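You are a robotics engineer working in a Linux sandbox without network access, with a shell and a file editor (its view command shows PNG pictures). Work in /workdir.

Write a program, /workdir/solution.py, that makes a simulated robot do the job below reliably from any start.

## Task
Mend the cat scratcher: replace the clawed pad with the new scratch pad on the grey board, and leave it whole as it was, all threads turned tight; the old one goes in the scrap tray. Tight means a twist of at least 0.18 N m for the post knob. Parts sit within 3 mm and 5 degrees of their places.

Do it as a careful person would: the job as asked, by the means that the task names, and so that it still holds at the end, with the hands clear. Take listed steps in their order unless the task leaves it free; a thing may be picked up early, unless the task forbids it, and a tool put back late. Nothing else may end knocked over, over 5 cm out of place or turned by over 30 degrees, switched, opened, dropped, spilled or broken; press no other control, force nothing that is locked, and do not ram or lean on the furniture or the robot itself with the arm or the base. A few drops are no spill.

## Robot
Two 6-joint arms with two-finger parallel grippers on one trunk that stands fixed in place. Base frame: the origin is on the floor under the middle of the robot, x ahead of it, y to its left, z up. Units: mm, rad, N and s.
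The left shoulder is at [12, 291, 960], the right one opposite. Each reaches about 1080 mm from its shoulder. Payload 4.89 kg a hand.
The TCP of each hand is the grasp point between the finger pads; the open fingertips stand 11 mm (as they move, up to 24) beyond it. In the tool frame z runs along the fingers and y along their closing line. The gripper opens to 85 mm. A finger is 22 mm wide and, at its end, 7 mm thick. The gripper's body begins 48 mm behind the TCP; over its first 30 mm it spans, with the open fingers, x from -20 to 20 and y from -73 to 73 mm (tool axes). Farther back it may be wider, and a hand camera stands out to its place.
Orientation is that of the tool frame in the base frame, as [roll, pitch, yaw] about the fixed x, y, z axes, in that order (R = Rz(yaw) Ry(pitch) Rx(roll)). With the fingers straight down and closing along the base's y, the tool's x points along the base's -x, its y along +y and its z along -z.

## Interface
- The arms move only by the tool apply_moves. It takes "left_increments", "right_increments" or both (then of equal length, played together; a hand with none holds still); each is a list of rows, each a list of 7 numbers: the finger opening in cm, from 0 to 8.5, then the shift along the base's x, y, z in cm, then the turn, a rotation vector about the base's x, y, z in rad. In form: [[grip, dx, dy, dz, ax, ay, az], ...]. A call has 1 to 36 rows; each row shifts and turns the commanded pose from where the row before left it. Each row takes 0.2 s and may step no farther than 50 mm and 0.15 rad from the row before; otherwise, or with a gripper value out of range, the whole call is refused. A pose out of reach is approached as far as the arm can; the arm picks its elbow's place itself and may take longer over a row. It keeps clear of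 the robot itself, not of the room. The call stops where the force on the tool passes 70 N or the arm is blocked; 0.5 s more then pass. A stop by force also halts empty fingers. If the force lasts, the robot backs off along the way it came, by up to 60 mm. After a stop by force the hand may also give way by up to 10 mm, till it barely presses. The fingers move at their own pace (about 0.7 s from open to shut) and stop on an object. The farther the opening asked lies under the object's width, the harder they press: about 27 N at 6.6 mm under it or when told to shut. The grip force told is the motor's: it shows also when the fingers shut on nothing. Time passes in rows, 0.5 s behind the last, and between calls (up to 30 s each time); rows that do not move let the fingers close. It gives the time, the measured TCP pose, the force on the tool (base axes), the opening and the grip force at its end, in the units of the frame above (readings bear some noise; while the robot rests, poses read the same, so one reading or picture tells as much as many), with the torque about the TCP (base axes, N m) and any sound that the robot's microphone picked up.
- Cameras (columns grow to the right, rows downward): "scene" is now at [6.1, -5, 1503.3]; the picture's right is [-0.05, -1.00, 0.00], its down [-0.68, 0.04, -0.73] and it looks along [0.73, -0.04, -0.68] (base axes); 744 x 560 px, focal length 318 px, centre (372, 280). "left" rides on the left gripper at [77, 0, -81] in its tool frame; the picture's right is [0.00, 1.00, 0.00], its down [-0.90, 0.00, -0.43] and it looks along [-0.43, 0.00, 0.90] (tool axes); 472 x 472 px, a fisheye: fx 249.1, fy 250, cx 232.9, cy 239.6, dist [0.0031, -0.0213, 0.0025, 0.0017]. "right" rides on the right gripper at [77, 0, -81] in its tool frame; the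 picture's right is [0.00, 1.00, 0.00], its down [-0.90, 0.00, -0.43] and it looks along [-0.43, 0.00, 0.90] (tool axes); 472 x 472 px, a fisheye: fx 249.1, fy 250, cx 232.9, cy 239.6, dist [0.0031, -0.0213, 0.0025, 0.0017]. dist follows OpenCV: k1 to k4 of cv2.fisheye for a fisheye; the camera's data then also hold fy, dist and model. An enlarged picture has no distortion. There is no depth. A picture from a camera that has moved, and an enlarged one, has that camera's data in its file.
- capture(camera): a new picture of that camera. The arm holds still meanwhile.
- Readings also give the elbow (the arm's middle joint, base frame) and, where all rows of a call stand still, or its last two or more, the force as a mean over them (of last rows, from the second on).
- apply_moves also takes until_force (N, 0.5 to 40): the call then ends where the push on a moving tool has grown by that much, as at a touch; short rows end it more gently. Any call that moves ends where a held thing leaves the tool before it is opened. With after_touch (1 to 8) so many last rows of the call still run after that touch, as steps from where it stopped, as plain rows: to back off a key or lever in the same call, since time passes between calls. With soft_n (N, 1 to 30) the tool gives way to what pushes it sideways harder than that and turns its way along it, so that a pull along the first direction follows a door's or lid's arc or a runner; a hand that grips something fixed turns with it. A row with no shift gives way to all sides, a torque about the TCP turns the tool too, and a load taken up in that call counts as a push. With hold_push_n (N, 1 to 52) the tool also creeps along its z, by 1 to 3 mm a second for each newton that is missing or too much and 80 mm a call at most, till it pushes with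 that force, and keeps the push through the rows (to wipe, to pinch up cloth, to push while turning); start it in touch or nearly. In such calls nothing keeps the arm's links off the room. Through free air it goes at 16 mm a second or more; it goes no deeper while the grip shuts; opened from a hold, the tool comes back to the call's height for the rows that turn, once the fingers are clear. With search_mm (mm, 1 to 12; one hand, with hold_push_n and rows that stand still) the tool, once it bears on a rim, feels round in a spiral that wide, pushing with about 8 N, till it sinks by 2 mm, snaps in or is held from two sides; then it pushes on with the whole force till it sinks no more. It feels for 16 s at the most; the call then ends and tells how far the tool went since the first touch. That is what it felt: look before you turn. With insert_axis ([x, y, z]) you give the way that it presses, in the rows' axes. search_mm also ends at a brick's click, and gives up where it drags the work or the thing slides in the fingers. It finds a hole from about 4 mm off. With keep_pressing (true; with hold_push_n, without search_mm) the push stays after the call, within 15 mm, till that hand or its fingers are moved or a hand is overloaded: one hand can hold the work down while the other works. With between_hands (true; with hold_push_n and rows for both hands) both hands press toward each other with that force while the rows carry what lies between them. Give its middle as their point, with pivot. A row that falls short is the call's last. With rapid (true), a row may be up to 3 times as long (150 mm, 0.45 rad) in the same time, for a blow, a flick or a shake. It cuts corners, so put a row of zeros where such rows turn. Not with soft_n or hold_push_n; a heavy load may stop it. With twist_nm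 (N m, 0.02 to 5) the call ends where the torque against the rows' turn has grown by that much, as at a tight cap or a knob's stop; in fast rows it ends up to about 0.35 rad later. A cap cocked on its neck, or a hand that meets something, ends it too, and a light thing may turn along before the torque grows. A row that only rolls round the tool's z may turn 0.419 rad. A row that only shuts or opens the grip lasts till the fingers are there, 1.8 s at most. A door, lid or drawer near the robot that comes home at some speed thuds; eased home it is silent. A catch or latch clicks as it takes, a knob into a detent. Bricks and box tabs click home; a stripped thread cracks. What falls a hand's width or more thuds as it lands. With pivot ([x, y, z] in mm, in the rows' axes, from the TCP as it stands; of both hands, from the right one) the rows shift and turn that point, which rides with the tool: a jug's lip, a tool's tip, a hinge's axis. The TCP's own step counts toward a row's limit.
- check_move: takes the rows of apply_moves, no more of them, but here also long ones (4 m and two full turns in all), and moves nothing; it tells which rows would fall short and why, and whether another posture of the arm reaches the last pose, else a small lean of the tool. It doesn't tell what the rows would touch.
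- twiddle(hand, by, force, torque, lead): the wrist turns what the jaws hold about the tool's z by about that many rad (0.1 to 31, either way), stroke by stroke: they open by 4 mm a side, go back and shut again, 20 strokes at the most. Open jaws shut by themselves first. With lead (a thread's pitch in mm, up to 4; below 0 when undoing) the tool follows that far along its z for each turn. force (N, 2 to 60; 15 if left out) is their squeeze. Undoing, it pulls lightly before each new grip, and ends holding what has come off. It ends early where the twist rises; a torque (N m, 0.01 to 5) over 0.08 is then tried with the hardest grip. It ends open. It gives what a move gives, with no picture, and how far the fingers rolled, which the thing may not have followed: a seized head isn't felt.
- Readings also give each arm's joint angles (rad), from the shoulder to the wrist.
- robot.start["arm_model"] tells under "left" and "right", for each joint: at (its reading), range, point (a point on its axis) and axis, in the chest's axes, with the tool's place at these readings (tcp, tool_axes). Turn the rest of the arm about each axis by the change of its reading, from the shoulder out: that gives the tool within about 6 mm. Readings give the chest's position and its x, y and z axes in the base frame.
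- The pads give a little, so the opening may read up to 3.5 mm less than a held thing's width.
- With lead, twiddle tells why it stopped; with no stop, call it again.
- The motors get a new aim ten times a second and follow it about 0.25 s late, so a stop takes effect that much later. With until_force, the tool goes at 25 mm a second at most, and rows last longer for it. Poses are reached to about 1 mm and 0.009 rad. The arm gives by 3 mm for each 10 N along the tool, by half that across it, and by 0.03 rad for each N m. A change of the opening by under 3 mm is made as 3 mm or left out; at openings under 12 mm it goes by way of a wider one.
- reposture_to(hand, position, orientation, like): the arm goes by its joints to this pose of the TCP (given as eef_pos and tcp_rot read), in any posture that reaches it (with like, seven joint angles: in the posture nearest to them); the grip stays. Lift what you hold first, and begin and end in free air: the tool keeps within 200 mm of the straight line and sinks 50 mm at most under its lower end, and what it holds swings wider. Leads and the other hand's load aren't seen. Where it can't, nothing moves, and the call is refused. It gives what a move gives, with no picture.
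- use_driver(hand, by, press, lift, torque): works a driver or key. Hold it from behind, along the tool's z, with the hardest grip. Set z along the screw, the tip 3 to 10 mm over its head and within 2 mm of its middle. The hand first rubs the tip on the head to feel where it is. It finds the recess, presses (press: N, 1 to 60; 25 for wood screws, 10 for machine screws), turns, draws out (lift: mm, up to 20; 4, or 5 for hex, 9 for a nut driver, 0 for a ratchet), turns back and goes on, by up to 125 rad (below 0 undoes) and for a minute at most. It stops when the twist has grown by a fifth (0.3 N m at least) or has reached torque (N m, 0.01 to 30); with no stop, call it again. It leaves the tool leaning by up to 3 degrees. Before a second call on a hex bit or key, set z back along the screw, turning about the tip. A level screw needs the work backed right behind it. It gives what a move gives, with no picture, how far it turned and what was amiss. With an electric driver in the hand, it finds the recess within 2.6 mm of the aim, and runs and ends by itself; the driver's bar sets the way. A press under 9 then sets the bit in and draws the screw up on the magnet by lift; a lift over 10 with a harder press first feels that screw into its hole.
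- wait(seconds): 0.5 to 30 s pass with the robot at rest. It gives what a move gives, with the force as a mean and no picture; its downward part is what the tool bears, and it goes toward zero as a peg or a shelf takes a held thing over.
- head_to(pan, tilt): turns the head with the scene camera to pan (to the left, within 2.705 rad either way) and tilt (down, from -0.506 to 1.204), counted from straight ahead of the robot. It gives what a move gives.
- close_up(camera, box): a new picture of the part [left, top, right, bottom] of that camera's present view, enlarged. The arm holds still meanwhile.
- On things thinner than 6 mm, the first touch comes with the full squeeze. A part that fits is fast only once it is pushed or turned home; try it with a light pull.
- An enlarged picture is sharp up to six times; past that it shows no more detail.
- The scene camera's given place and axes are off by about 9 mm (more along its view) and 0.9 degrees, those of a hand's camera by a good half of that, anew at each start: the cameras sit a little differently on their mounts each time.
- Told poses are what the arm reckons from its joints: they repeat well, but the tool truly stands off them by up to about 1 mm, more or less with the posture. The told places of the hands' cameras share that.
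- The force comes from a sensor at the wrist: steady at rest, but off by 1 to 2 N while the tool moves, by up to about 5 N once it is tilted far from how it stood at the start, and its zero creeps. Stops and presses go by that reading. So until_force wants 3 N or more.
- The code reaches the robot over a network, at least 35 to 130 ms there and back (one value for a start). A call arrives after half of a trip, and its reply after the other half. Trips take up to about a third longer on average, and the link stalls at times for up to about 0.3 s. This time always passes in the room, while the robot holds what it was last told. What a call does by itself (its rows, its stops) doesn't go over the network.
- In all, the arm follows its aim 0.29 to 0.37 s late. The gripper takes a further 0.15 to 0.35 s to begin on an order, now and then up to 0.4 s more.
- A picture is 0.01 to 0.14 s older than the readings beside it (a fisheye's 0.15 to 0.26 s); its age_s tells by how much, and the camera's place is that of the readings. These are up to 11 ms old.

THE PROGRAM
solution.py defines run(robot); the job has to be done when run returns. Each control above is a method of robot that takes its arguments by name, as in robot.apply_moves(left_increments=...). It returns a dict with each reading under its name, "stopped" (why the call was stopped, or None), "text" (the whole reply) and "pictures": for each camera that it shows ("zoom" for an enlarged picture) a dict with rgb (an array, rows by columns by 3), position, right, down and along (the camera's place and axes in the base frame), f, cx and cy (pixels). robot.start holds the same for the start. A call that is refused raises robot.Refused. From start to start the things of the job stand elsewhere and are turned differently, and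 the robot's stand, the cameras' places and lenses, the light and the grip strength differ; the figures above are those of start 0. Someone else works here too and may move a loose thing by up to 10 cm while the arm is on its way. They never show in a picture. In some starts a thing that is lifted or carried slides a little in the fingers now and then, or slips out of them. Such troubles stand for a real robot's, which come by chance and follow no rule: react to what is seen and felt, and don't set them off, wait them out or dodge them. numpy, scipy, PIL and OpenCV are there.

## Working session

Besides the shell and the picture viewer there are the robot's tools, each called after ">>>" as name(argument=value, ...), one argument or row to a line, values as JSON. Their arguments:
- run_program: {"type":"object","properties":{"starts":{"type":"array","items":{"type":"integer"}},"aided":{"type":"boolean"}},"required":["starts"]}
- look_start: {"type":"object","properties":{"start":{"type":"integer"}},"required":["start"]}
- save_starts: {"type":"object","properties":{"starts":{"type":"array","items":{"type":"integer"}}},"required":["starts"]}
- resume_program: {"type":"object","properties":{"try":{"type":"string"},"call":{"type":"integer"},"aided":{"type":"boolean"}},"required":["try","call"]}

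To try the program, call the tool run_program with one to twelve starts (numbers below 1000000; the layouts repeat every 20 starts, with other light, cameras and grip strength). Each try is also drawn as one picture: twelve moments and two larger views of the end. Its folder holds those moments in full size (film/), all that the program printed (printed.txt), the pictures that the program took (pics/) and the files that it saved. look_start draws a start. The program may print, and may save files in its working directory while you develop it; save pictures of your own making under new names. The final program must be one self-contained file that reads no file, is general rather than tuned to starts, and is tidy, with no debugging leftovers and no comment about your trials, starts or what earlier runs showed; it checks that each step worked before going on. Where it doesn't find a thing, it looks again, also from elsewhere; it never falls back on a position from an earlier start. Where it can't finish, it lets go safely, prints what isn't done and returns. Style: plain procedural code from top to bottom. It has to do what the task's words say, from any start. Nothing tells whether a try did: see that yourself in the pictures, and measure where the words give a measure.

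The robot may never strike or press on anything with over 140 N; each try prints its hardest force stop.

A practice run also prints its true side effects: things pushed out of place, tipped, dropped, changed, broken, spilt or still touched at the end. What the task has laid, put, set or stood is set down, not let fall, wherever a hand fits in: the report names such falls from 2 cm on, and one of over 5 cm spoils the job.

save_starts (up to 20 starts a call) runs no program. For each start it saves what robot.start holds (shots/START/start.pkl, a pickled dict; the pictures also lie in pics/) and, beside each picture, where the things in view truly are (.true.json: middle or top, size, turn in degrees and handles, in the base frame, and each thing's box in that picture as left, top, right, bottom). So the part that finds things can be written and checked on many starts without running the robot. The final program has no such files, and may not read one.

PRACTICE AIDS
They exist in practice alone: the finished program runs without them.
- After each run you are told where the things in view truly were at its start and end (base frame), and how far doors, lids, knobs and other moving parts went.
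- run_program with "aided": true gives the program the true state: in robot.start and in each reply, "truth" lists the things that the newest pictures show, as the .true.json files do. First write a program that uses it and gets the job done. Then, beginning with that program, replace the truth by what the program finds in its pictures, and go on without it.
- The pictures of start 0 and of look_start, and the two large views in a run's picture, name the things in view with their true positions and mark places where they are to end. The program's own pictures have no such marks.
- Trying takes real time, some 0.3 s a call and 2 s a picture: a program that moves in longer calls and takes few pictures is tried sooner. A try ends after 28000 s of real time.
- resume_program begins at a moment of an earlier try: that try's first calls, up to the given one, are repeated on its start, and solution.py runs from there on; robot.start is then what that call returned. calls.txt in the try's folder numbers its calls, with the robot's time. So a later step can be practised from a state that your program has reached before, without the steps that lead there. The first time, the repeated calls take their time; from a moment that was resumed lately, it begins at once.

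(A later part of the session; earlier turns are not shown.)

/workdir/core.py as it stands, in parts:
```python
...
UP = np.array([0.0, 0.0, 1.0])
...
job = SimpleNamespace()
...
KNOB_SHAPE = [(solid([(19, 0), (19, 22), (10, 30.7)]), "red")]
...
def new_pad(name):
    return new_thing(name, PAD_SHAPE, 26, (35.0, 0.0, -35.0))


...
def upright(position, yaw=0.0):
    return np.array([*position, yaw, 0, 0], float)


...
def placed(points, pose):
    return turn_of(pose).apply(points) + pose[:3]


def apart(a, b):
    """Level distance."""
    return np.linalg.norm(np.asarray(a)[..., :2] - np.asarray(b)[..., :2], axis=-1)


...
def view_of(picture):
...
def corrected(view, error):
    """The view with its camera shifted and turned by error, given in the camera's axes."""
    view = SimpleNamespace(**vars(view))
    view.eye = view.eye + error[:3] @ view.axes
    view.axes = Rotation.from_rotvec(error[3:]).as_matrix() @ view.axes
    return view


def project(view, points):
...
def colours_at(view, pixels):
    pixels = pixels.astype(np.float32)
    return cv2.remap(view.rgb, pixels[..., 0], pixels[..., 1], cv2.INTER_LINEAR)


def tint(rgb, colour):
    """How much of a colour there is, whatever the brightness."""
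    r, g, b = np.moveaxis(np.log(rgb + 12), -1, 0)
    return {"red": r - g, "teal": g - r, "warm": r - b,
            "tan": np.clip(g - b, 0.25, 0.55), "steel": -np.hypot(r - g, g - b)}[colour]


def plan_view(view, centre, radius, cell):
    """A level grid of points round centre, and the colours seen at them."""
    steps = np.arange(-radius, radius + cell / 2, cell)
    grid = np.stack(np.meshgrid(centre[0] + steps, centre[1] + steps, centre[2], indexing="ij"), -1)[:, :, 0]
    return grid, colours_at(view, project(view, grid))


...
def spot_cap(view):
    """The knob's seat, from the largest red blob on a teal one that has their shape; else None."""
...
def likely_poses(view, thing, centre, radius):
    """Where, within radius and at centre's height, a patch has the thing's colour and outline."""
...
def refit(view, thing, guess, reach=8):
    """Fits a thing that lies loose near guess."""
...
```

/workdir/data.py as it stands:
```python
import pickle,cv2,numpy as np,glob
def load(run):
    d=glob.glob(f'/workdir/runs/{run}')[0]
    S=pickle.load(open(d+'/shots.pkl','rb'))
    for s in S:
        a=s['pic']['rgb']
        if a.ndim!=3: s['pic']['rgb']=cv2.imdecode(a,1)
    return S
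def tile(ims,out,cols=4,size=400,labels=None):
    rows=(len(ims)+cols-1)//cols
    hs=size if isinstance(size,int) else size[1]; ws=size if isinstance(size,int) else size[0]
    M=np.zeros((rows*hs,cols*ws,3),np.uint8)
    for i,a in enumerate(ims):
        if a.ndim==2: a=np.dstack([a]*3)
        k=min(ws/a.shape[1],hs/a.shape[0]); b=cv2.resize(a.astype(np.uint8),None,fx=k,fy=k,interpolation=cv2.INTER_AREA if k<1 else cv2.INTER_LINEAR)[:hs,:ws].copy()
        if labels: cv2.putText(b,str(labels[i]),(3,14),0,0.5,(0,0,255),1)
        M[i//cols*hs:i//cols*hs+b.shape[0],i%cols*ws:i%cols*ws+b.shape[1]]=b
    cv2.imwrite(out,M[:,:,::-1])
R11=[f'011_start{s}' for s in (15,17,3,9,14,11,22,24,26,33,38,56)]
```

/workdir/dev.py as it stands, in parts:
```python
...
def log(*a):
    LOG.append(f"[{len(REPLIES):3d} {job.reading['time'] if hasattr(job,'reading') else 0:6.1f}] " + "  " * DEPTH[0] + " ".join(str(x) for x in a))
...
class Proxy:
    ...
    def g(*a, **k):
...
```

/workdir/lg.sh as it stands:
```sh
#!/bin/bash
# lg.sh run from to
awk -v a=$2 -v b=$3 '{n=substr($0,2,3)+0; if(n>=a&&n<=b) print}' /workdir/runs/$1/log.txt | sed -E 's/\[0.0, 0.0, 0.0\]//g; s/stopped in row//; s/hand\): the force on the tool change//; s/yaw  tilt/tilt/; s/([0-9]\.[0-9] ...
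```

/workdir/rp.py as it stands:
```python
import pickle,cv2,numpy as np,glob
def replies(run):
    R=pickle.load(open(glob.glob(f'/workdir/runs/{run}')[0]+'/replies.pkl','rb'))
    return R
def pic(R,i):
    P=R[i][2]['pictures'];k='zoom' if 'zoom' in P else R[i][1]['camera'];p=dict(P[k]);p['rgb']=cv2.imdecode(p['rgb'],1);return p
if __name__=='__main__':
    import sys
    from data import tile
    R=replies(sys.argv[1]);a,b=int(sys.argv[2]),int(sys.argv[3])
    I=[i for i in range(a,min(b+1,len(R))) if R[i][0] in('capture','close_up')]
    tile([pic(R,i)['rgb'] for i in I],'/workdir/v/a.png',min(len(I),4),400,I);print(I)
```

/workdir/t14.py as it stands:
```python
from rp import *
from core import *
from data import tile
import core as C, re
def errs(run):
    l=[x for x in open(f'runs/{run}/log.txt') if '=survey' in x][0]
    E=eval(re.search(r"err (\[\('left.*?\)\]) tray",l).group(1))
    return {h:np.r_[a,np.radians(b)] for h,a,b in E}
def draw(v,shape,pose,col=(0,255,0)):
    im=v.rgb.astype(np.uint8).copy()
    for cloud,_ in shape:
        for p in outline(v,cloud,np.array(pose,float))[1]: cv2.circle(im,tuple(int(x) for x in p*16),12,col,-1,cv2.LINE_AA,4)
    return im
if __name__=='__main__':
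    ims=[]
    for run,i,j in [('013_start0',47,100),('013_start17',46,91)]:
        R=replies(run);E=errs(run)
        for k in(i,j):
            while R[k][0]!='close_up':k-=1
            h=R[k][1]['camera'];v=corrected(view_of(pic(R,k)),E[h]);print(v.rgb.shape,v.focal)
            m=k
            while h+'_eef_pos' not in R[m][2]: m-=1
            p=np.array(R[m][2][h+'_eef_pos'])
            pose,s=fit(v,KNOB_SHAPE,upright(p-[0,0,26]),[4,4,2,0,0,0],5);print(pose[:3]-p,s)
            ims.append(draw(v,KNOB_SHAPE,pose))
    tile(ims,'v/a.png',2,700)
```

View /workdir/v/a.png

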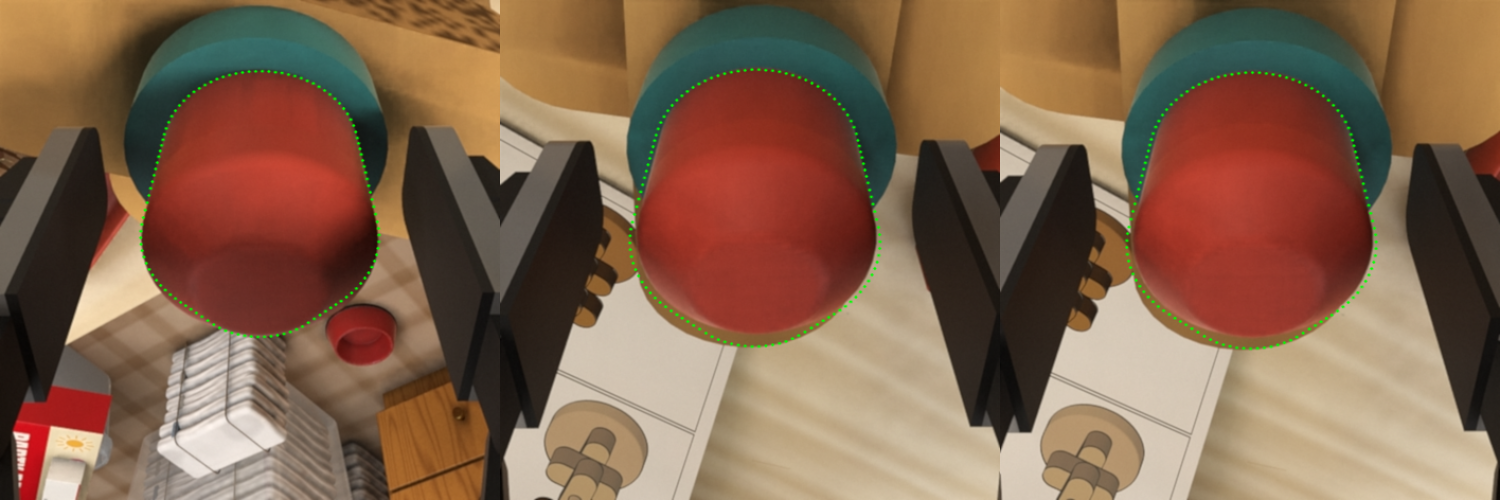

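```bash
cd /workdir && python - <<'E'
import pickle,numpy as np
for run,a,b in (('021_start213',268,288),('021_start215',286,294),('021_start216',148,166)):
    R=pickle.load(open(f'runs/{run}/replies.pkl','rb'))
    for i in range(a,b):
        n,kw,r=R[i];T=r.get('truth') or []
        P=[(t['name'][:5],t['centre'],t['yaw'],t.get('tilt')) for t in T if ('pad' in t['name'] or 'collar' in t['name']) and t['centre'][2]>870]
        h='left' if 'left_increments' in kw else 'right'
        if n=='apply_moves': print(run[-3:],i,r[h+'_eef_pos'],r[h+'_ft_force'],' '.join(f"{n} {[int(v) for v in c]} {y:.0f}" for n,c,y,t in P))
E
```

```text
213 269 [674.7, 428.0, 761.8] [0.3, -0.3, -0.5] scrat [774, 64, 875] -57 scrat [774, 64, 905] -148
213 270 [675.1, 428.1, 812.7] [0.0, 0.0, -0.8] scrat [774, 64, 875] -57 scrat [774, 64, 905] -148
213 271 [675.0, 428.1, 997.4] [0.0, -0.7, -0.9] scrat [774, 64, 875] -57 scrat [774, 64, 905] -148 post  [674, 428, 983] -48
213 272 [790.9, 117.1, 996.9] [-0.2, -0.2, -0.3] scrat [774, 64, 875] -57 scrat [774, 64, 905] -148 post  [790, 117, 982] -78
213 273 [791.0, 116.1, 998.1] [-0.3, 0.0, -0.8] scrat [774, 64, 875] -57 scrat [774, 64, 905] -148 post  [790, 117, 983] -78
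213 276 [774.5, 65.2, 998.0] [0.4, -0.2, -0.7] scrat [774, 64, 875] -57 scrat [774, 64, 905] -148 post  [774, 66, 983] -78
213 278 [774.7, 65.2, 978.8] [0.1, -0.7, -0.1] scrat [774, 64, 875] -57 scrat [774, 64, 905] -148 post  [774, 66, 964] -78
213 279 [774.6, 65.2, 962.0] [-0.3, -0.3, -0.3] scrat [774, 64, 875] -57 scrat [774, 64, 905] -148 post  [774, 66, 947] -78
213 280 [774.5, 65.0, 962.1] [-0.4, -0.8, -0.5] scrat [774, 64, 875] -57 scrat [774, 64, 905] -148 post  [774, 66, 947] -78
213 281 [774.6, 64.9, 948.0] [0.6, -0.5, -0.5] scrat [774, 64, 875] -59 scrat [774, 63, 905] -143 post  [774, 65, 933] -78
213 282 [774.7, 64.6, 941.7] [-0.7, -0.4, 0.6] scrat [775, 64, 875] -59 scrat [774, 63, 905] -143 post  [774, 65, 927] -78
213 284 [774.5, 65.3, 941.7] [-0.6, -0.1, -0.7] scrat [774, 64, 875] -59 scrat [774, 63, 905] -143 post  [774, 65, 927] -79
213 285 [774.2, 65.0, 997.1] [-0.4, -0.3, -0.6] scrat [774, 64, 875] -59 scrat [774, 63, 905] -143 post  [774, 65, 927] -79
213 286 [775.1, 64.9, 998.3] [-0.3, -0.7, -0.8] scrat [774, 64, 875] -59 scrat [774, 63, 905] -143 post  [774, 65, 927] -79
215 286 [704.5, 11.4, 978.9] [-0.4, 0.6, 0.2] scrat [705, 11, 875] 89 scrat [706, 12, 905] 179 post  [705, 12, 964] -103
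215 287 [705.5, 12.2, 980.2] [0.0, 0.6, 0.1] scrat [705, 11, 875] 89 scrat [706, 12, 905] 179 post  [706, 13, 965] -103
215 288 [704.4, 12.3, 979.0] [-0.1, 0.6, 0.4] scrat [705, 11, 875] 89 scrat [706, 12, 905] 179 post  [705, 13, 964] -103
215 289 [704.4, 12.2, 962.6] [-0.5, 0.5, 0.4] scrat [705, 11, 875] 89 scrat [706, 12, 905] 179 post  [705, 13, 947] -103
215 290 [704.3, 12.1, 962.6] [-0.6, 0.5, 0.7] scrat [705, 11, 875] 89 scrat [706, 12, 905] 179 post  [705, 13, 947] -103
215 291 [704.9, 11.3, 948.0] [-0.3, 0.7, 0.0] scrat [706, 11, 875] 89 scrat [705, 10, 905] -179 post  [705, 12, 932] -103
215 292 [704.9, 11.3, 942.5] [-0.1, 0.4, 1.0] scrat [706, 11, 875] 89 scrat [705, 10, 905] -179 post  [705, 12, 927] -103
216 149 [800.1, 14.9, 996.2] [-0.2, 0.4, -0.1] scrat [765, 17, 905] 176 clawe [765, 17, 875] -94
216 152 [800.2, 13.6, 996.4] [0.0, 0.1, -0.9] scrat [765, 17, 905] 176 clawe [765, 17, 875] -94
216 153 [800.4, 13.7, 996.3] [-0.4, 0.8, -0.8] scrat [765, 17, 905] 176 clawe [765, 17, 875] -94
216 154 [800.1, 14.8, 996.6] [0.0, 0.5, -0.3] scrat [765, 17, 905] 176 clawe [765, 17, 875] -94
216 155 [800.5, 14.8, 914.5] [-0.2, 0.5, 0.1] scrat [765, 17, 905] 176 clawe [765, 17, 875] -94
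216 156 [800.6, 14.8, 914.6] [-0.7, 0.3, -0.4] scrat [765, 17, 905] 176 clawe [765, 17, 875] -94
216 158 [800.3, 14.5, 914.8] [-0.8, -1.0, -0.3] scrat [765, 17, 906] 176 clawe [766, 18, 875] -97
216 159 [800.6, 14.2, 914.6] [-0.3, 0.2, 0.1] scrat [765, 17, 905] 176 clawe [766, 18, 875] -97
216 160 [800.3, 14.0, 996.7] [-0.1, 0.3, -0.4] scrat [765, 17, 987] 176 clawe [766, 18, 875] -97
216 161 [866.7, 160.7, 997.1] [-0.5, 0.1, -0.9] scrat [832, 169, 987] 165 clawe [766, 18, 875] -97
216 162 [866.7, 160.0, 799.4] [-0.1, 0.1, -0.6] clawe [766, 18, 875] -97
216 164 [867.9, 160.0, 799.2] [-0.4, 0.4, -0.8] clawe [766, 18, 875] -97
216 165 [866.5, 160.2, 764.7] [0.0, 0.1, -0.3] clawe [766, 18, 875] -97
```

```bash
cd /workdir && n=$(grep -m1 "not where it was put" runs/021_start225/log.txt | cut -c2-4); ./lg.sh 021_start225 $((n-14)) $((n+40)) 170 | sed -E 's/lastfit.*//'; python rp.py 021_start225 $((n-4)) $((n+8)); n=$(grep -m1 "!! put_on_post" runs/021_start217/log.txt | cut -c2-4);  ./lg.sh 021_start217 $((n-200)) $((n+70)) 150 | grep -E "sight_stud|pose_in_hand|feel|3.5" | awk 'NR<16 || /feel|pose|sight/' | sed -E "s/\{'until_force': 3.5\}//"
```

```text
[213 367.5] scrap left
[217 373.5] =seek True scrap tray [823.9, 283.3, 742.1] [146.2, 0.0, 0.0] merit 0.97 | err [-1.1, -3.7, 20.1] yaw 1.2 tilt 0 (scrap tray)
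[221 378.6] =pose_in_hand [-31.6, 1.3, -33.7] [-2.1, 0.0, -1.3] support 0.99 | err [1.7, -1.8, -5.3] yaw 0.3 tilt 0 (clawed pad)
[223 380.2] mv l {'until_force': 7} STOP 21 (left d [851.3, 265.1, 772.7] F [-0.3, 0.3, 0.8] Mz -0.01 w 54.0
[225 387.6] =set_fingers 71.94 w 72.8 gf 0.1 F [-0.3, 0.5, -0.1] at [851.2, 265.1, 772.7] 
[227 389.8] =seek False clawed pad [823.9, 283.3, 743.4] [-33.8, 0.0, 0.0] merit 0.99 | err [1.9, -0.7, -0.6] yaw -0.8 tilt 0 (clawed pad)
[227 389.8] !! scrap Retry the clawed pad is not where it was put
[227 389.8] find_again clawed pad
[228 392.4] locate clawed pad
[231 395.9] =seek False clawed pad [823.9, 283.3, 743.4] [-33.8, 0.0, 0.0] merit 0.90 | err [1.9, -0.7, -0.6] yaw -0.8 tilt 0 (clawed pad)
[233 400.1] =seek False clawed pad [823.9, 283.3, 743.4] [-33.8, 0.0, 0.0] merit 0.40 | err [1.9, -0.7, -0.6] yaw -0.8 tilt 0 (clawed pad)
[236 407.7] =seek False clawed pad [823.9, 283.3, 743.4] [-33.8, 0.0, 0.0] merit 0.53 | err [1.9, -0.7, -0.6] yaw -0.8 tilt 0 (clawed pad)
[240 417.1] =seek False clawed pad [823.9, 283.3, 743.4] [-33.8, 0.0, 0.0] merit 0.32 | err [1.9, -0.7, -0.6] yaw -0.8 tilt 0 (clawed pad)
[244 427.4] =seek False clawed pad [823.9, 283.3, 743.4] [-33.8, 0.0, 0.0] merit 0.42 | err [1.9, -0.7, -0.6] yaw -0.8 tilt 0 (clawed pad)
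[248 438.1] =seek False clawed pad [823.9, 283.3, 743.4] [-33.8, 0.0, 0.0] merit 0.23 | err [1.9, -0.7, -0.6] yaw -0.8 tilt 0 (clawed pad)
[251 444.3] =seek False clawed pad [823.9, 283.3, 743.4] [-33.8, 0.0, 0.0] merit 0.38 | err [1.9, -0.7, -0.6] yaw -0.8 tilt 0 (clawed pad)
[251 444.3] !! locate GiveUp the clawed pad is nowhere to be seen
[251 444.3] !! find_again GiveUp the clawed pad is nowhere to be seen
[251 444.3] !! deliver GiveUp the clawed pad is nowhere to be seen
[252 446.7] =set_fingers 85 w 85.2 gf 0.1 F [0.2, 0.0, 0.9] at [590.2, -126.0, 998.3] 
[226, 230, 232, 235]
[240 396.0] =feel_onto_post True INSERT seated [793.8, -29.7, 887.2] at [794.2, -30.2, 885.8]
[241 397.2] =set_fingers 71.94 w 72.5 gf 0.1 F [0.2, 0.7, 0.0] at [793.5, -29.1, 885.1] lastfit 0.77 [-31.9, 0.2, -30.0] [-0.8, 0.0, -4.7]
[244 400.7] =sight_stud True [773.0, -3.5, 933.9] support 0.99 | err [0.0, -0.5] base yaw -72.0
[257 423.5] put_on_post left
[261 428.7] =sight_stud True [772.0, -2.1, 933.9] support 0.95 | err [-1.0, 0.9] base yaw -72.0
[262 428.7] =pose_in_hand [-35.2, 0.6, -26.6] [0.5, 0.0, -0.4] support 0.75 | err [-0.8, 0.8, -1.6] yaw -0.2 tilt 1 (scratch pad)
[264 430.5] =pose_in_hand [-35.2, 0.4, -26.6] [0.6, 0.0, -0.3] support 0.71 | err [-0.9, 0.5, -0.9] yaw 0.4 tilt 1 (scratch pad)
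[264 430.5] feel_onto_post left [800.2, 19.2, 916.3] 
[267 433.9] mv l  [800.1, 18.9, 965.6] F [-0.9, 0.1, -0.7] Mz 0.03 w 53.6
[269 437.0] mv l  STOP 15 (left d [800.3, 19.4, 953.6] F [1.2, -0.3, -0.2] Mz 0.03 w 53.3
[273 444.1] mv l  [801.9, 18.9, 950.6] F [-2.8, -0.7, -0.6] Mz -0.03 w 53.3
[275 452.5] =feel_onto_post True INSERT seated [800.2, 19.2, 916.3] at [801.5, 18.7, 915.4]
[279 457.0] =sight_stud True [772.4, -2.9, 933.9] support 0.90 | err [-1.6, 0.1] base yaw -72.0
[295 478.1] =sight_stud True [772.5, -2.1, 933.9] support 1.00 | err [-1.5, 0.9] base yaw -72.0
[296 478.1] =pose_in_hand [0.5, 0.2, -23.4] [0.0, 0.0, -0.1] support 0.97 | err [-1.2, 0.2, -0.3] tilt 1 (post collar)
[298 479.9] =pose_in_hand [0.5, -0.0, -23.5] [0.0, 0.0, -0.3] support 0.98 | err [-0.6, 0.4, -0.6] tilt 0 (post collar)
[298 479.9] feel_onto_post left [772.1, -2.0, 943.4] 
[304 490.6] =feel_onto_post True INSERT seated [772.1, -2.0, 943.4] at [772.3, -2.7, 946.4]
[308 494.8] =sight_stud True [772.2, -2.6, 933.9] support 1.00 | err [-1.8, 0.4] base yaw -72.0
[323 514.9] =sight_stud True [772.4, -1.8, 933.9] support 1.00 | err [-1.6, 1.2] base yaw -72.0
[324 514.9] =pose_in_hand [-0.2, 0.3, -26.0] support 0.87 | err [-0.9, 1.1, 0.2] tilt 1 (post knob)
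[326 516.6] =pose_in_hand [-2.1, -0.3, -22.2] support 0.72 | err [-2.8, 1.0, 4.1] tilt 0 (post knob)
[326 516.6] feel_onto_post left [774.4, -2.2, 964.2] 
[356 554.4] =feel_onto_post False INSERT seated [774.4, -2.2, 964.2] at [775.8, -4.0, 975.4]
[360 559.0] =sight_stud True [772.4, -2.1, 933.9] support 1.00 | err [-1.6, 0.9] base yaw -72.0
[361 559.0] =pose_in_hand [-0.3, 0.2, -25.8] support 0.89 | err [-1.0, 0.5, 0.7] tilt 1 (post knob)
[363 560.8] =pose_in_hand [-2.8, 0.1, -20.9] support 0.74 | err [-3.3, 2.0, 5.2] tilt 1 (post knob)
[363 560.8] feel_onto_post left [775.0, -3.2, 962.9] 
[393 596.6] =feel_onto_post False INSERT seated [775.0, -3.2, 962.9] at [775.8, -4.0, 974.3]
[397 601.2] =sight_stud True [772.4, -2.1, 933.9] support 1.00 | err [-1.6, 0.9] base yaw -72.0
[398 601.2] =pose_in_hand [-0.4, 0.0, -25.4] support 0.98 | err [-2.1, 1.3, 0.6] tilt 4 (post knob)
[400 603.0] =pose_in_hand [-3.1, 0.1, -20.8] support 0.74 | err [-4.3, 2.0, 5.4] tilt 3 (post knob)
[400 603.0] feel_onto_post left [775.3, -3.3, 962.7] 
[430 640.5] =feel_onto_post False INSERT seated [775.3, -3.3, 962.7] at [775.4, -3.7, 974.2]
[434 646.5] =pose_in_hand [-0.7, -0.2, -25.8] support 0.96 | err [-1.1, 0.3, -0.5] tilt 1 (post knob)
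[455 675.9] =sight_stud True [772.6, -3.3, 933.9] support 1.00 | err [-1.4, 1.7] base yaw -72.0
[456 675.9] =pose_in_hand [-0.8, 0.2, -25.2] support 0.85 | err [-1.8, 0.9, 0.5] tilt 0 (post knob)
[458 677.7] =pose_in_hand [-2.6, -0.3, -21.6] support 0.71 | err [-2.9, 1.8, 3.8] tilt 0 (post knob)
[458 677.7] feel_onto_post left [775.2, -4.0, 963.5] 
[490 718.5] =feel_onto_post False INSERT seated [775.2, -4.0, 963.5] at [776.1, -4.6, 974.1]
[494 723.1] =sight_stud True [771.8, -2.7, 933.9] support 0.99 | err [-1.2, 1.3] base yaw -72.0
[495 723.1] =pose_in_hand [-1.1, 0.1, -25.2] support 0.89 | err [-1.1, 1.4, 0.3] tilt 0 (post knob)
[497 724.8] =pose_in_hand [-2.1, 0.2, -23.4] support 0.75 | err [-1.9, 1.2, 1.7] tilt 1 (post knob)
[497 724.8] feel_onto_post left [773.7, -3.7, 965.3] 
[510 743.0] =feel_onto_post True INSERT seated [773.7, -3.7, 965.3] at [772.6, -3.6, 967.2]
```

View /workdir/v/a.png

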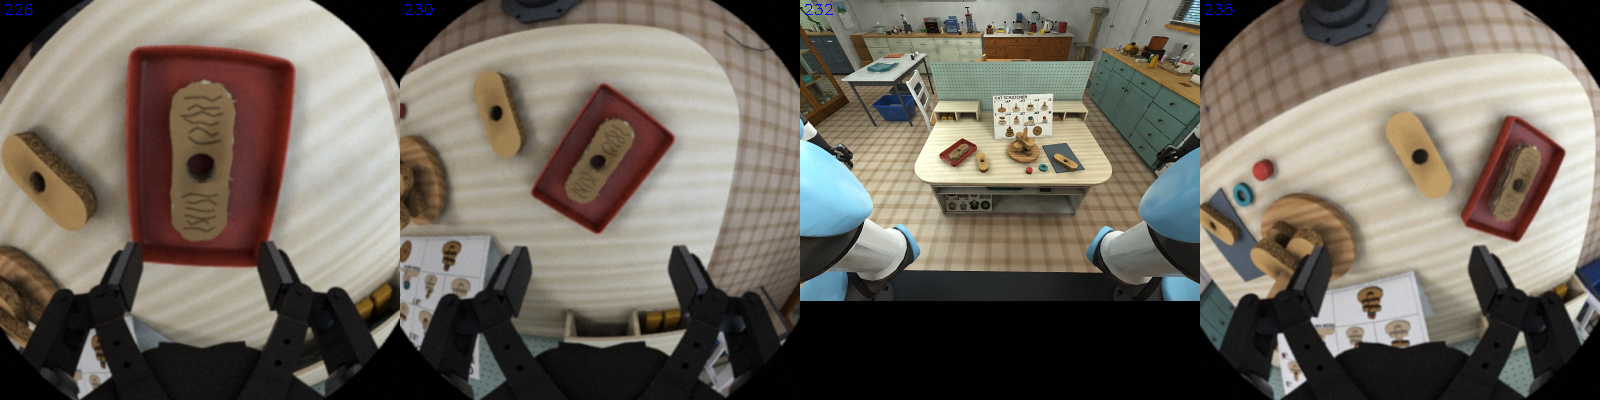

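```bash
cd /workdir && cat > t25.py <<'E'
from t14 import *
run='021_start225';R=replies(run);E=errs(run)
pad=new_pad('clawed pad');pad.roughness=5;C.job.table=740
for k in (226,230):
    h=R[k][1]['camera'];v=corrected(view_of(pic(R,k)),E[h]);g=upright([822,284,743],np.radians(-33))
    print(likely_poses(v,pad,g[:3],60))
    for p in ([0,40,30],[0,-15,30],[30,10,30],[0,45,0],[0,200,0]):
        c=colours_at(v,project(v,placed(np.array([p],float),g))[None])[0,0];print(p,c,np.round(np.log((c[:2]+12)/(c[1:]+12)),2))
    print([ (np.round(p,1),s) for p,s in [refit(v,pad,g,r) for r in (12,4)]])
E
python t25.py
```

```text
[]
[0, 40, 30] [98.94336 53.875   53.90625] [ 0.52 -0.  ]
[0, -15, 30] [101.20801   88.41699   63.541016] [0.12 0.28]
[30, 10, 30] [99.86914 80.14453 56.77539] [0.19 0.29]
[0, 45, 0] [101.83887   52.57715   53.161133] [ 0.57 -0.01]
[0, 200, 0] [198.53906 201.38281 195.65625] [-0.01  0.03]
[(array([ 8.221e+02,  2.826e+02,  7.425e+02, -6.000e-01,  0.000e+00,
        0.000e+00]), np.float64(0.9950387318929036)), (array([ 8.221e+02,  2.826e+02,  7.425e+02, -6.000e-01,  0.000e+00,
        0.000e+00]), np.float64(0.9950364430745443))]
[]
[0, 40, 30] [93.53516  50.19922  47.941406] [0.53 0.04]
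[0, -15, 30] [81.98047 65.08008 48.01953] [0.2  0.25]
[30, 10, 30] [106.5625   86.60547  63.5625 ] [0.18 0.27]
[0, 45, 0] [92.     47.875  47.3125] [0.55 0.01]
[0, 200, 0] [191.46875 192.87207 188.     ] [-0.01  0.02]
[(array([ 8.221e+02,  2.815e+02,  7.427e+02, -6.000e-01,  0.000e+00,
        0.000e+00]), np.float64(0.9625)), (array([ 8.221e+02,  2.815e+02,  7.427e+02, -6.000e-01,  0.000e+00,
        0.000e+00]), np.float64(0.9625))]
```

```bash
cd /workdir && cat > t26.py <<'E'
from t24 import *
K=pickle.load(open('knobcases.pkl','rb'));held=np.array([k[3] for k in K]);runs=np.array([k[0] for k in K])
with Pool(2) as P: X=np.array(P.map(one,[('rel',k) for k in K]))
D=X[:,:3].copy()
for r in set(runs): D[runs==r]-=np.median(X[(runs==r)&~held,:3],0)
m=held&(X[:,3]>0.3);print(m.sum(),np.round(np.percentile(np.hypot(*D[m,:2].T),[50,95,100]),2))
bad=[i for i in np.argsort(-np.linalg.norm(D,axis=1)) if m[i]][:8];ims=[]
for i in bad:
    run,n,h,_,c,p,rot,E,z=K[i];v=corrected(view_of(dict(z,rgb=cv2.imdecode(z['rgb'],1))),E)
    print(run,n,np.round(D[i],1),round(X[i,3],2));ims.append(draw(v,KNOB_SHAPE,upright(c+X[i,:3])))
tile(ims,'v/a.png',4,400)
E
OMP_NUM_THREADS=1 python t26.py
cat > t27.py <<'E'
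from t14 import *
import glob,os
out=[]
for d in sorted(glob.glob('runs/019_*')+glob.glob('runs/021_*')+glob.glob('runs/017_*')+glob.glob('runs/016_*')):
    run=os.path.basename(d);R=replies(run);E=errs(run);S={}
    for i,(n,kw,r) in enumerate(R):
        if n=='capture' and kw['camera']!='scene':
            T=[t for t in r.get('truth') or [] if t['name']=='clawed pad' and t['centre'][2]<770]
            if not T or kw['camera'] in S: continue
            v=corrected(view_of(pic(R,i)),E[kw['camera']]);c=np.array(T[0]['centre'],float)
            if not 90<np.linalg.norm(c-v.eye)<260: continue
            P=placed(np.array([[x,y,15.] for x in(-55,-40,-25,25,40,55) for y in(-15,0,15)]),upright(c,np.radians(T[0]['yaw'])))
            col=np.median(colours_at(v,project(v,P)[None])[0],0);l=np.log(col+12)
            g,rgb=plan_view(v,[c[0],c[1],760],150,3);L=np.log(rgb+12);S[kw['camera']]=1
            out.append([l[0]-l[2],l[1]-l[2],np.median(L[...,0]-L[...,2]),np.median(L[...,1]-L[...,2]),col.mean()])
out=np.array(out);print(len(out));print('pad r-b, pad g-b, median r-b, median g-b, bright');print(np.round(np.percentile(out,[0,10,50,90,100],axis=0),2));print(np.round(np.percentile(out[:,1]-out[:,3],[0,10,50,90,100]),2))
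E
python t27.py
```

```text
111 [1.06 2.1  3.77]
021_start217 399 [-3.4  1.6  4.7] 0.74
019_start202 111 [-1.4  2.2  1.5] 1.0
021_start217 325 [-1.3  0.5  2.3] 0.75
021_start231 118 [-2.4  0.8  0.1] 1.0
019_start203 108 [-2.3 -0.3  0.3] 1.0
019_start203 382 [-1.9 -0.4  1.3] 1.0
017_start107 109 [-1.9 -0.2  1.2] 1.0
019_start203 384 [-2.  -0.9  0.5] 0.99
53
pad r-b, pad g-b, median r-b, median g-b, bright
[[2.3000e-01 1.3000e-01 1.4000e-01 1.2000e-01 1.3920e+01]
 [3.8000e-01 2.3000e-01 2.1000e-01 1.2000e-01 3.6060e+01]
 [6.5000e-01 4.1000e-01 3.1000e-01 1.9000e-01 9.9580e+01]
 [7.4000e-01 4.6000e-01 4.2000e-01 2.4000e-01 1.1632e+02]
 [7.8000e-01 5.0000e-01 5.0000e-01 2.7000e-01 1.2746e+02]]
[-0.05  0.05  0.22  0.24  0.28]
```

View /workdir/v/a.png

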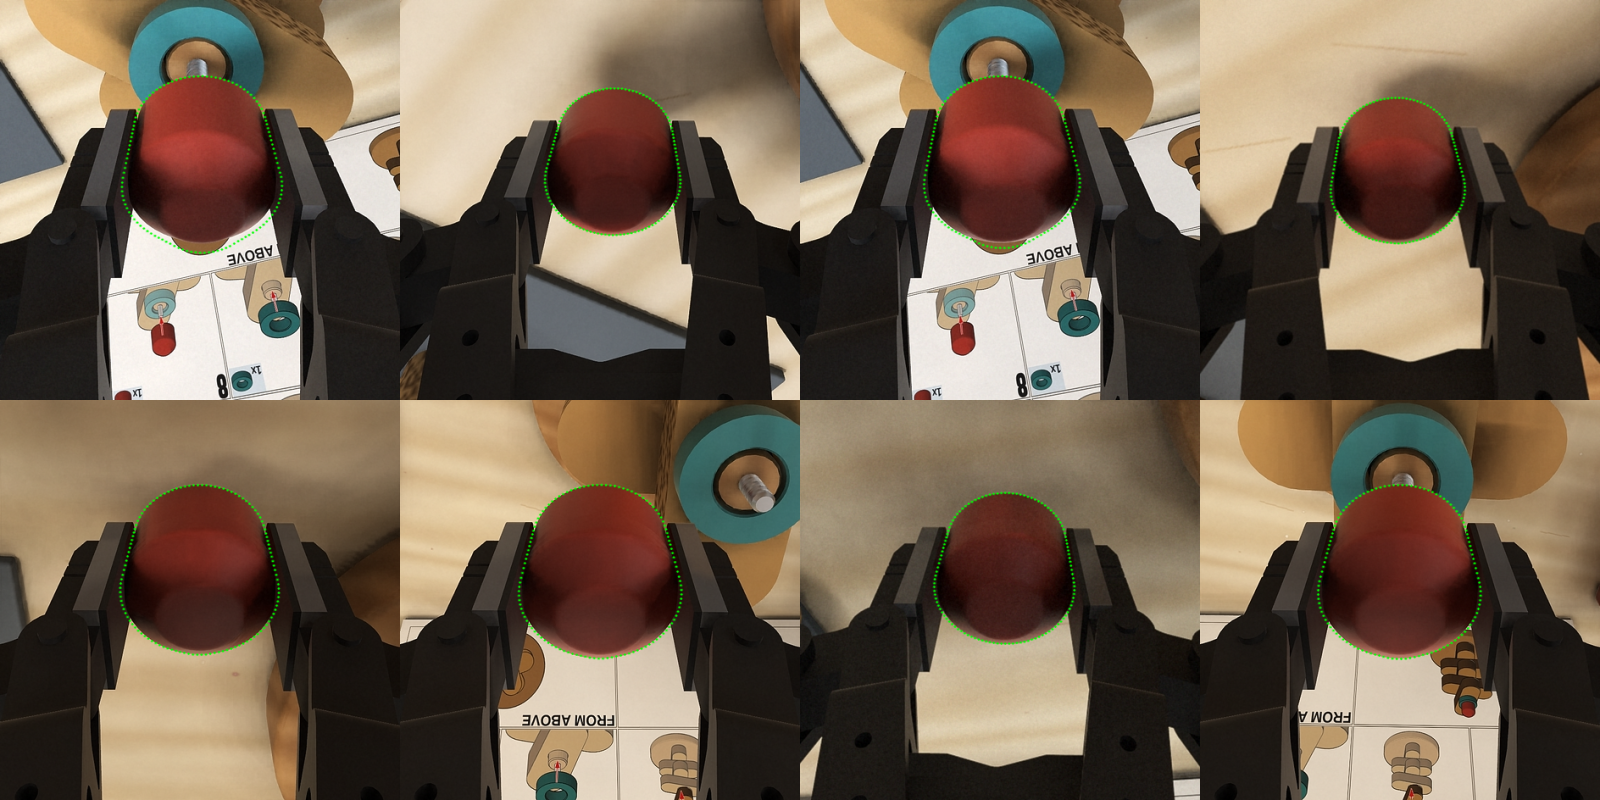

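```bash
cd /workdir && cat > t28.py <<'E'
from t14 import *
import glob,os
out=[];seen=set()
for d in sorted(glob.glob('runs/02[01]_*')+glob.glob('runs/01[4679]_*')):
    run=os.path.basename(d);s=run.split('start')[1]
    if s in seen: continue
    seen.add(s);R=replies(run);B=[t for t in R[0][2]['truth'] if 'base' in t['name']]
    if not B: continue
    c=np.array([*B[0]['centre'][:2],740.]);S={}
    for i,(n,kw,r) in enumerate(R[:140]):
        if n=='capture':
            v=view_of(pic(R,i));g,rgb=plan_view(v,c,170,3);m=(apart(g,c)>125)&(apart(g,c)<170)&(g[...,0]<c[0]+40)
            L=np.log(rgb[m]+12);L=L[L.sum(1)>=np.median(L.sum(1))]
            S.setdefault(kw['camera'],[]).append(np.median(np.c_[L[:,0]-L[:,1],L[:,1]-L[:,2],np.exp(L[:,1])],0))
    for k,v in S.items(): out.append([int(s),k=='scene',*v[0],np.ptp(np.array(v)[:,1])])
out=np.array(out)
for sc in (0,1):
    o=out[out[:,1]==sc];print('scene' if sc else 'hand',len(o));print(np.round(np.percentile(o[:,2:],[0,5,25,50,75,95,100],axis=0),2).T)
print(np.round(out[out[:,0]==225],2))
E
python t28.py
```

```text
hand 86
[[-3.0000e-02  0.0000e+00  5.0000e-02  7.0000e-02  9.0000e-02  1.2000e-01
   1.6000e-01]
 [ 5.0000e-02  9.0000e-02  1.4000e-01  1.7000e-01  1.9000e-01  2.3000e-01
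   2.5000e-01]
 [ 1.4977e+02  1.8829e+02  2.0262e+02  2.1562e+02  2.2964e+02  2.5341e+02
   2.6634e+02]
 [ 0.0000e+00  0.0000e+00  0.0000e+00  0.0000e+00  2.0000e-02  7.0000e-02
   2.2000e-01]]
scene 43
[[-0.0000e+00  0.0000e+00  6.0000e-02  8.0000e-02  1.0000e-01  1.2000e-01
   2.0000e-01]
 [ 4.0000e-02  1.1000e-01  1.5000e-01  1.7000e-01  1.9000e-01  2.3000e-01
   2.8000e-01]
 [ 1.7868e+02  1.8778e+02  2.0782e+02  2.1465e+02  2.2709e+02  2.5168e+02
   2.6674e+02]
 [ 0.0000e+00  0.0000e+00  0.0000e+00  0.0000e+00  0.0000e+00  0.0000e+00
   0.0000e+00]]
[[2.2500e+02 1.0000e+00 5.0000e-02 1.9000e-01 2.1163e+02 0.0000e+00]
 [2.2500e+02 0.0000e+00 4.0000e-02 8.0000e-02 1.9177e+02 0.0000e+00]
 [2.2500e+02 0.0000e+00 5.0000e-02 1.4000e-01 1.8048e+02 1.0000e-02]]
```

```bash
cd /workdir && cat > t29.py <<'E'
from t14 import *
import glob,os
out=[];seen=set()
for d in sorted(glob.glob('runs/02[01]_*')+glob.glob('runs/01[4679]_*')):
    run=os.path.basename(d);s=run.split('start')[1]
    if s in seen: continue
    seen.add(s);R=replies(run);B=[t for t in R[0][2]['truth'] if 'base' in t['name']]
    if not B: continue
    c=np.array([*B[0]['centre'][:2],740.]);S={}
    for i,(n,kw,r) in enumerate(R[:40]):
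        if n=='capture' and kw['camera'] not in S:
            v=view_of(pic(R,i));g,rgb=plan_view(v,c,170,3);m=(apart(g,c)>125)&(apart(g,c)<170)&(g[...,0]<c[0]+40)
            T=rgb[m];T=np.median(T[T.sum(1)>=np.median(T.sum(1))],0)
            seat=spot_cap(v)
            g,rgb=plan_view(v,seat-14*UP,60,2);P=rgb[(apart(g,seat)>30)&(apart(g,seat)<60)]
            P=P[tint(P,'warm')>np.median(tint(P,'warm'))];P=np.median(P[P.sum(1)>=np.median(P.sum(1))],0)
            S[kw['camera']]=1;out.append([int(s),kw['camera']=='scene',*np.log(T[:2]/T[1:]),*np.log(P[:2]/P[1:]),P[1]])
out=np.array(out);np.set_printoptions(suppress=True)
for sc in (0,1):
    o=out[out[:,1]==sc];print('scene' if sc else 'hand',len(o));print(np.round(np.percentile(np.c_[o[:,2:],o[:,2:4]-o[:,4:6]],[0,5,25,50,75,95,100],axis=0),2).T)
    print(np.corrcoef(o[:,2],o[:,4])[0,1],np.corrcoef(o[:,3],o[:,5])[0,1])
E
python t29.py
```

```text
hand 86
[[ -0.03   0.     0.05   0.08   0.1    0.13   0.18]
 [  0.06   0.09   0.15   0.18   0.21   0.24   0.3 ]
 [  0.16   0.21   0.27   0.29   0.31   0.39   0.4 ]
 [  0.38   0.44   0.49   0.52   0.56   0.59   0.65]
 [ 87.44 105.8  124.38 138.86 148.53 166.   182.34]
 [ -0.37  -0.3   -0.23  -0.21  -0.19  -0.18  -0.17]
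 [ -0.39  -0.38  -0.36  -0.34  -0.33  -0.32  -0.31]]
0.6238054906949373 0.9413734263387712
scene 43
[[  0.     0.     0.06   0.08   0.1    0.13   0.21]
 [  0.04   0.11   0.16   0.19   0.21   0.25   0.31]
 [  0.28   0.33   0.37   0.42   0.47   0.56   0.66]
 [  0.35   0.41   0.47   0.5    0.53   0.59   0.62]
 [ 96.76  97.98 111.11 126.09 130.74 148.27 158.13]
 [ -0.53  -0.47  -0.39  -0.33  -0.3   -0.27  -0.22]
 [ -0.36  -0.35  -0.33  -0.32  -0.31  -0.27  -0.21]]
0.47474981876187455 0.8553610435641295
```

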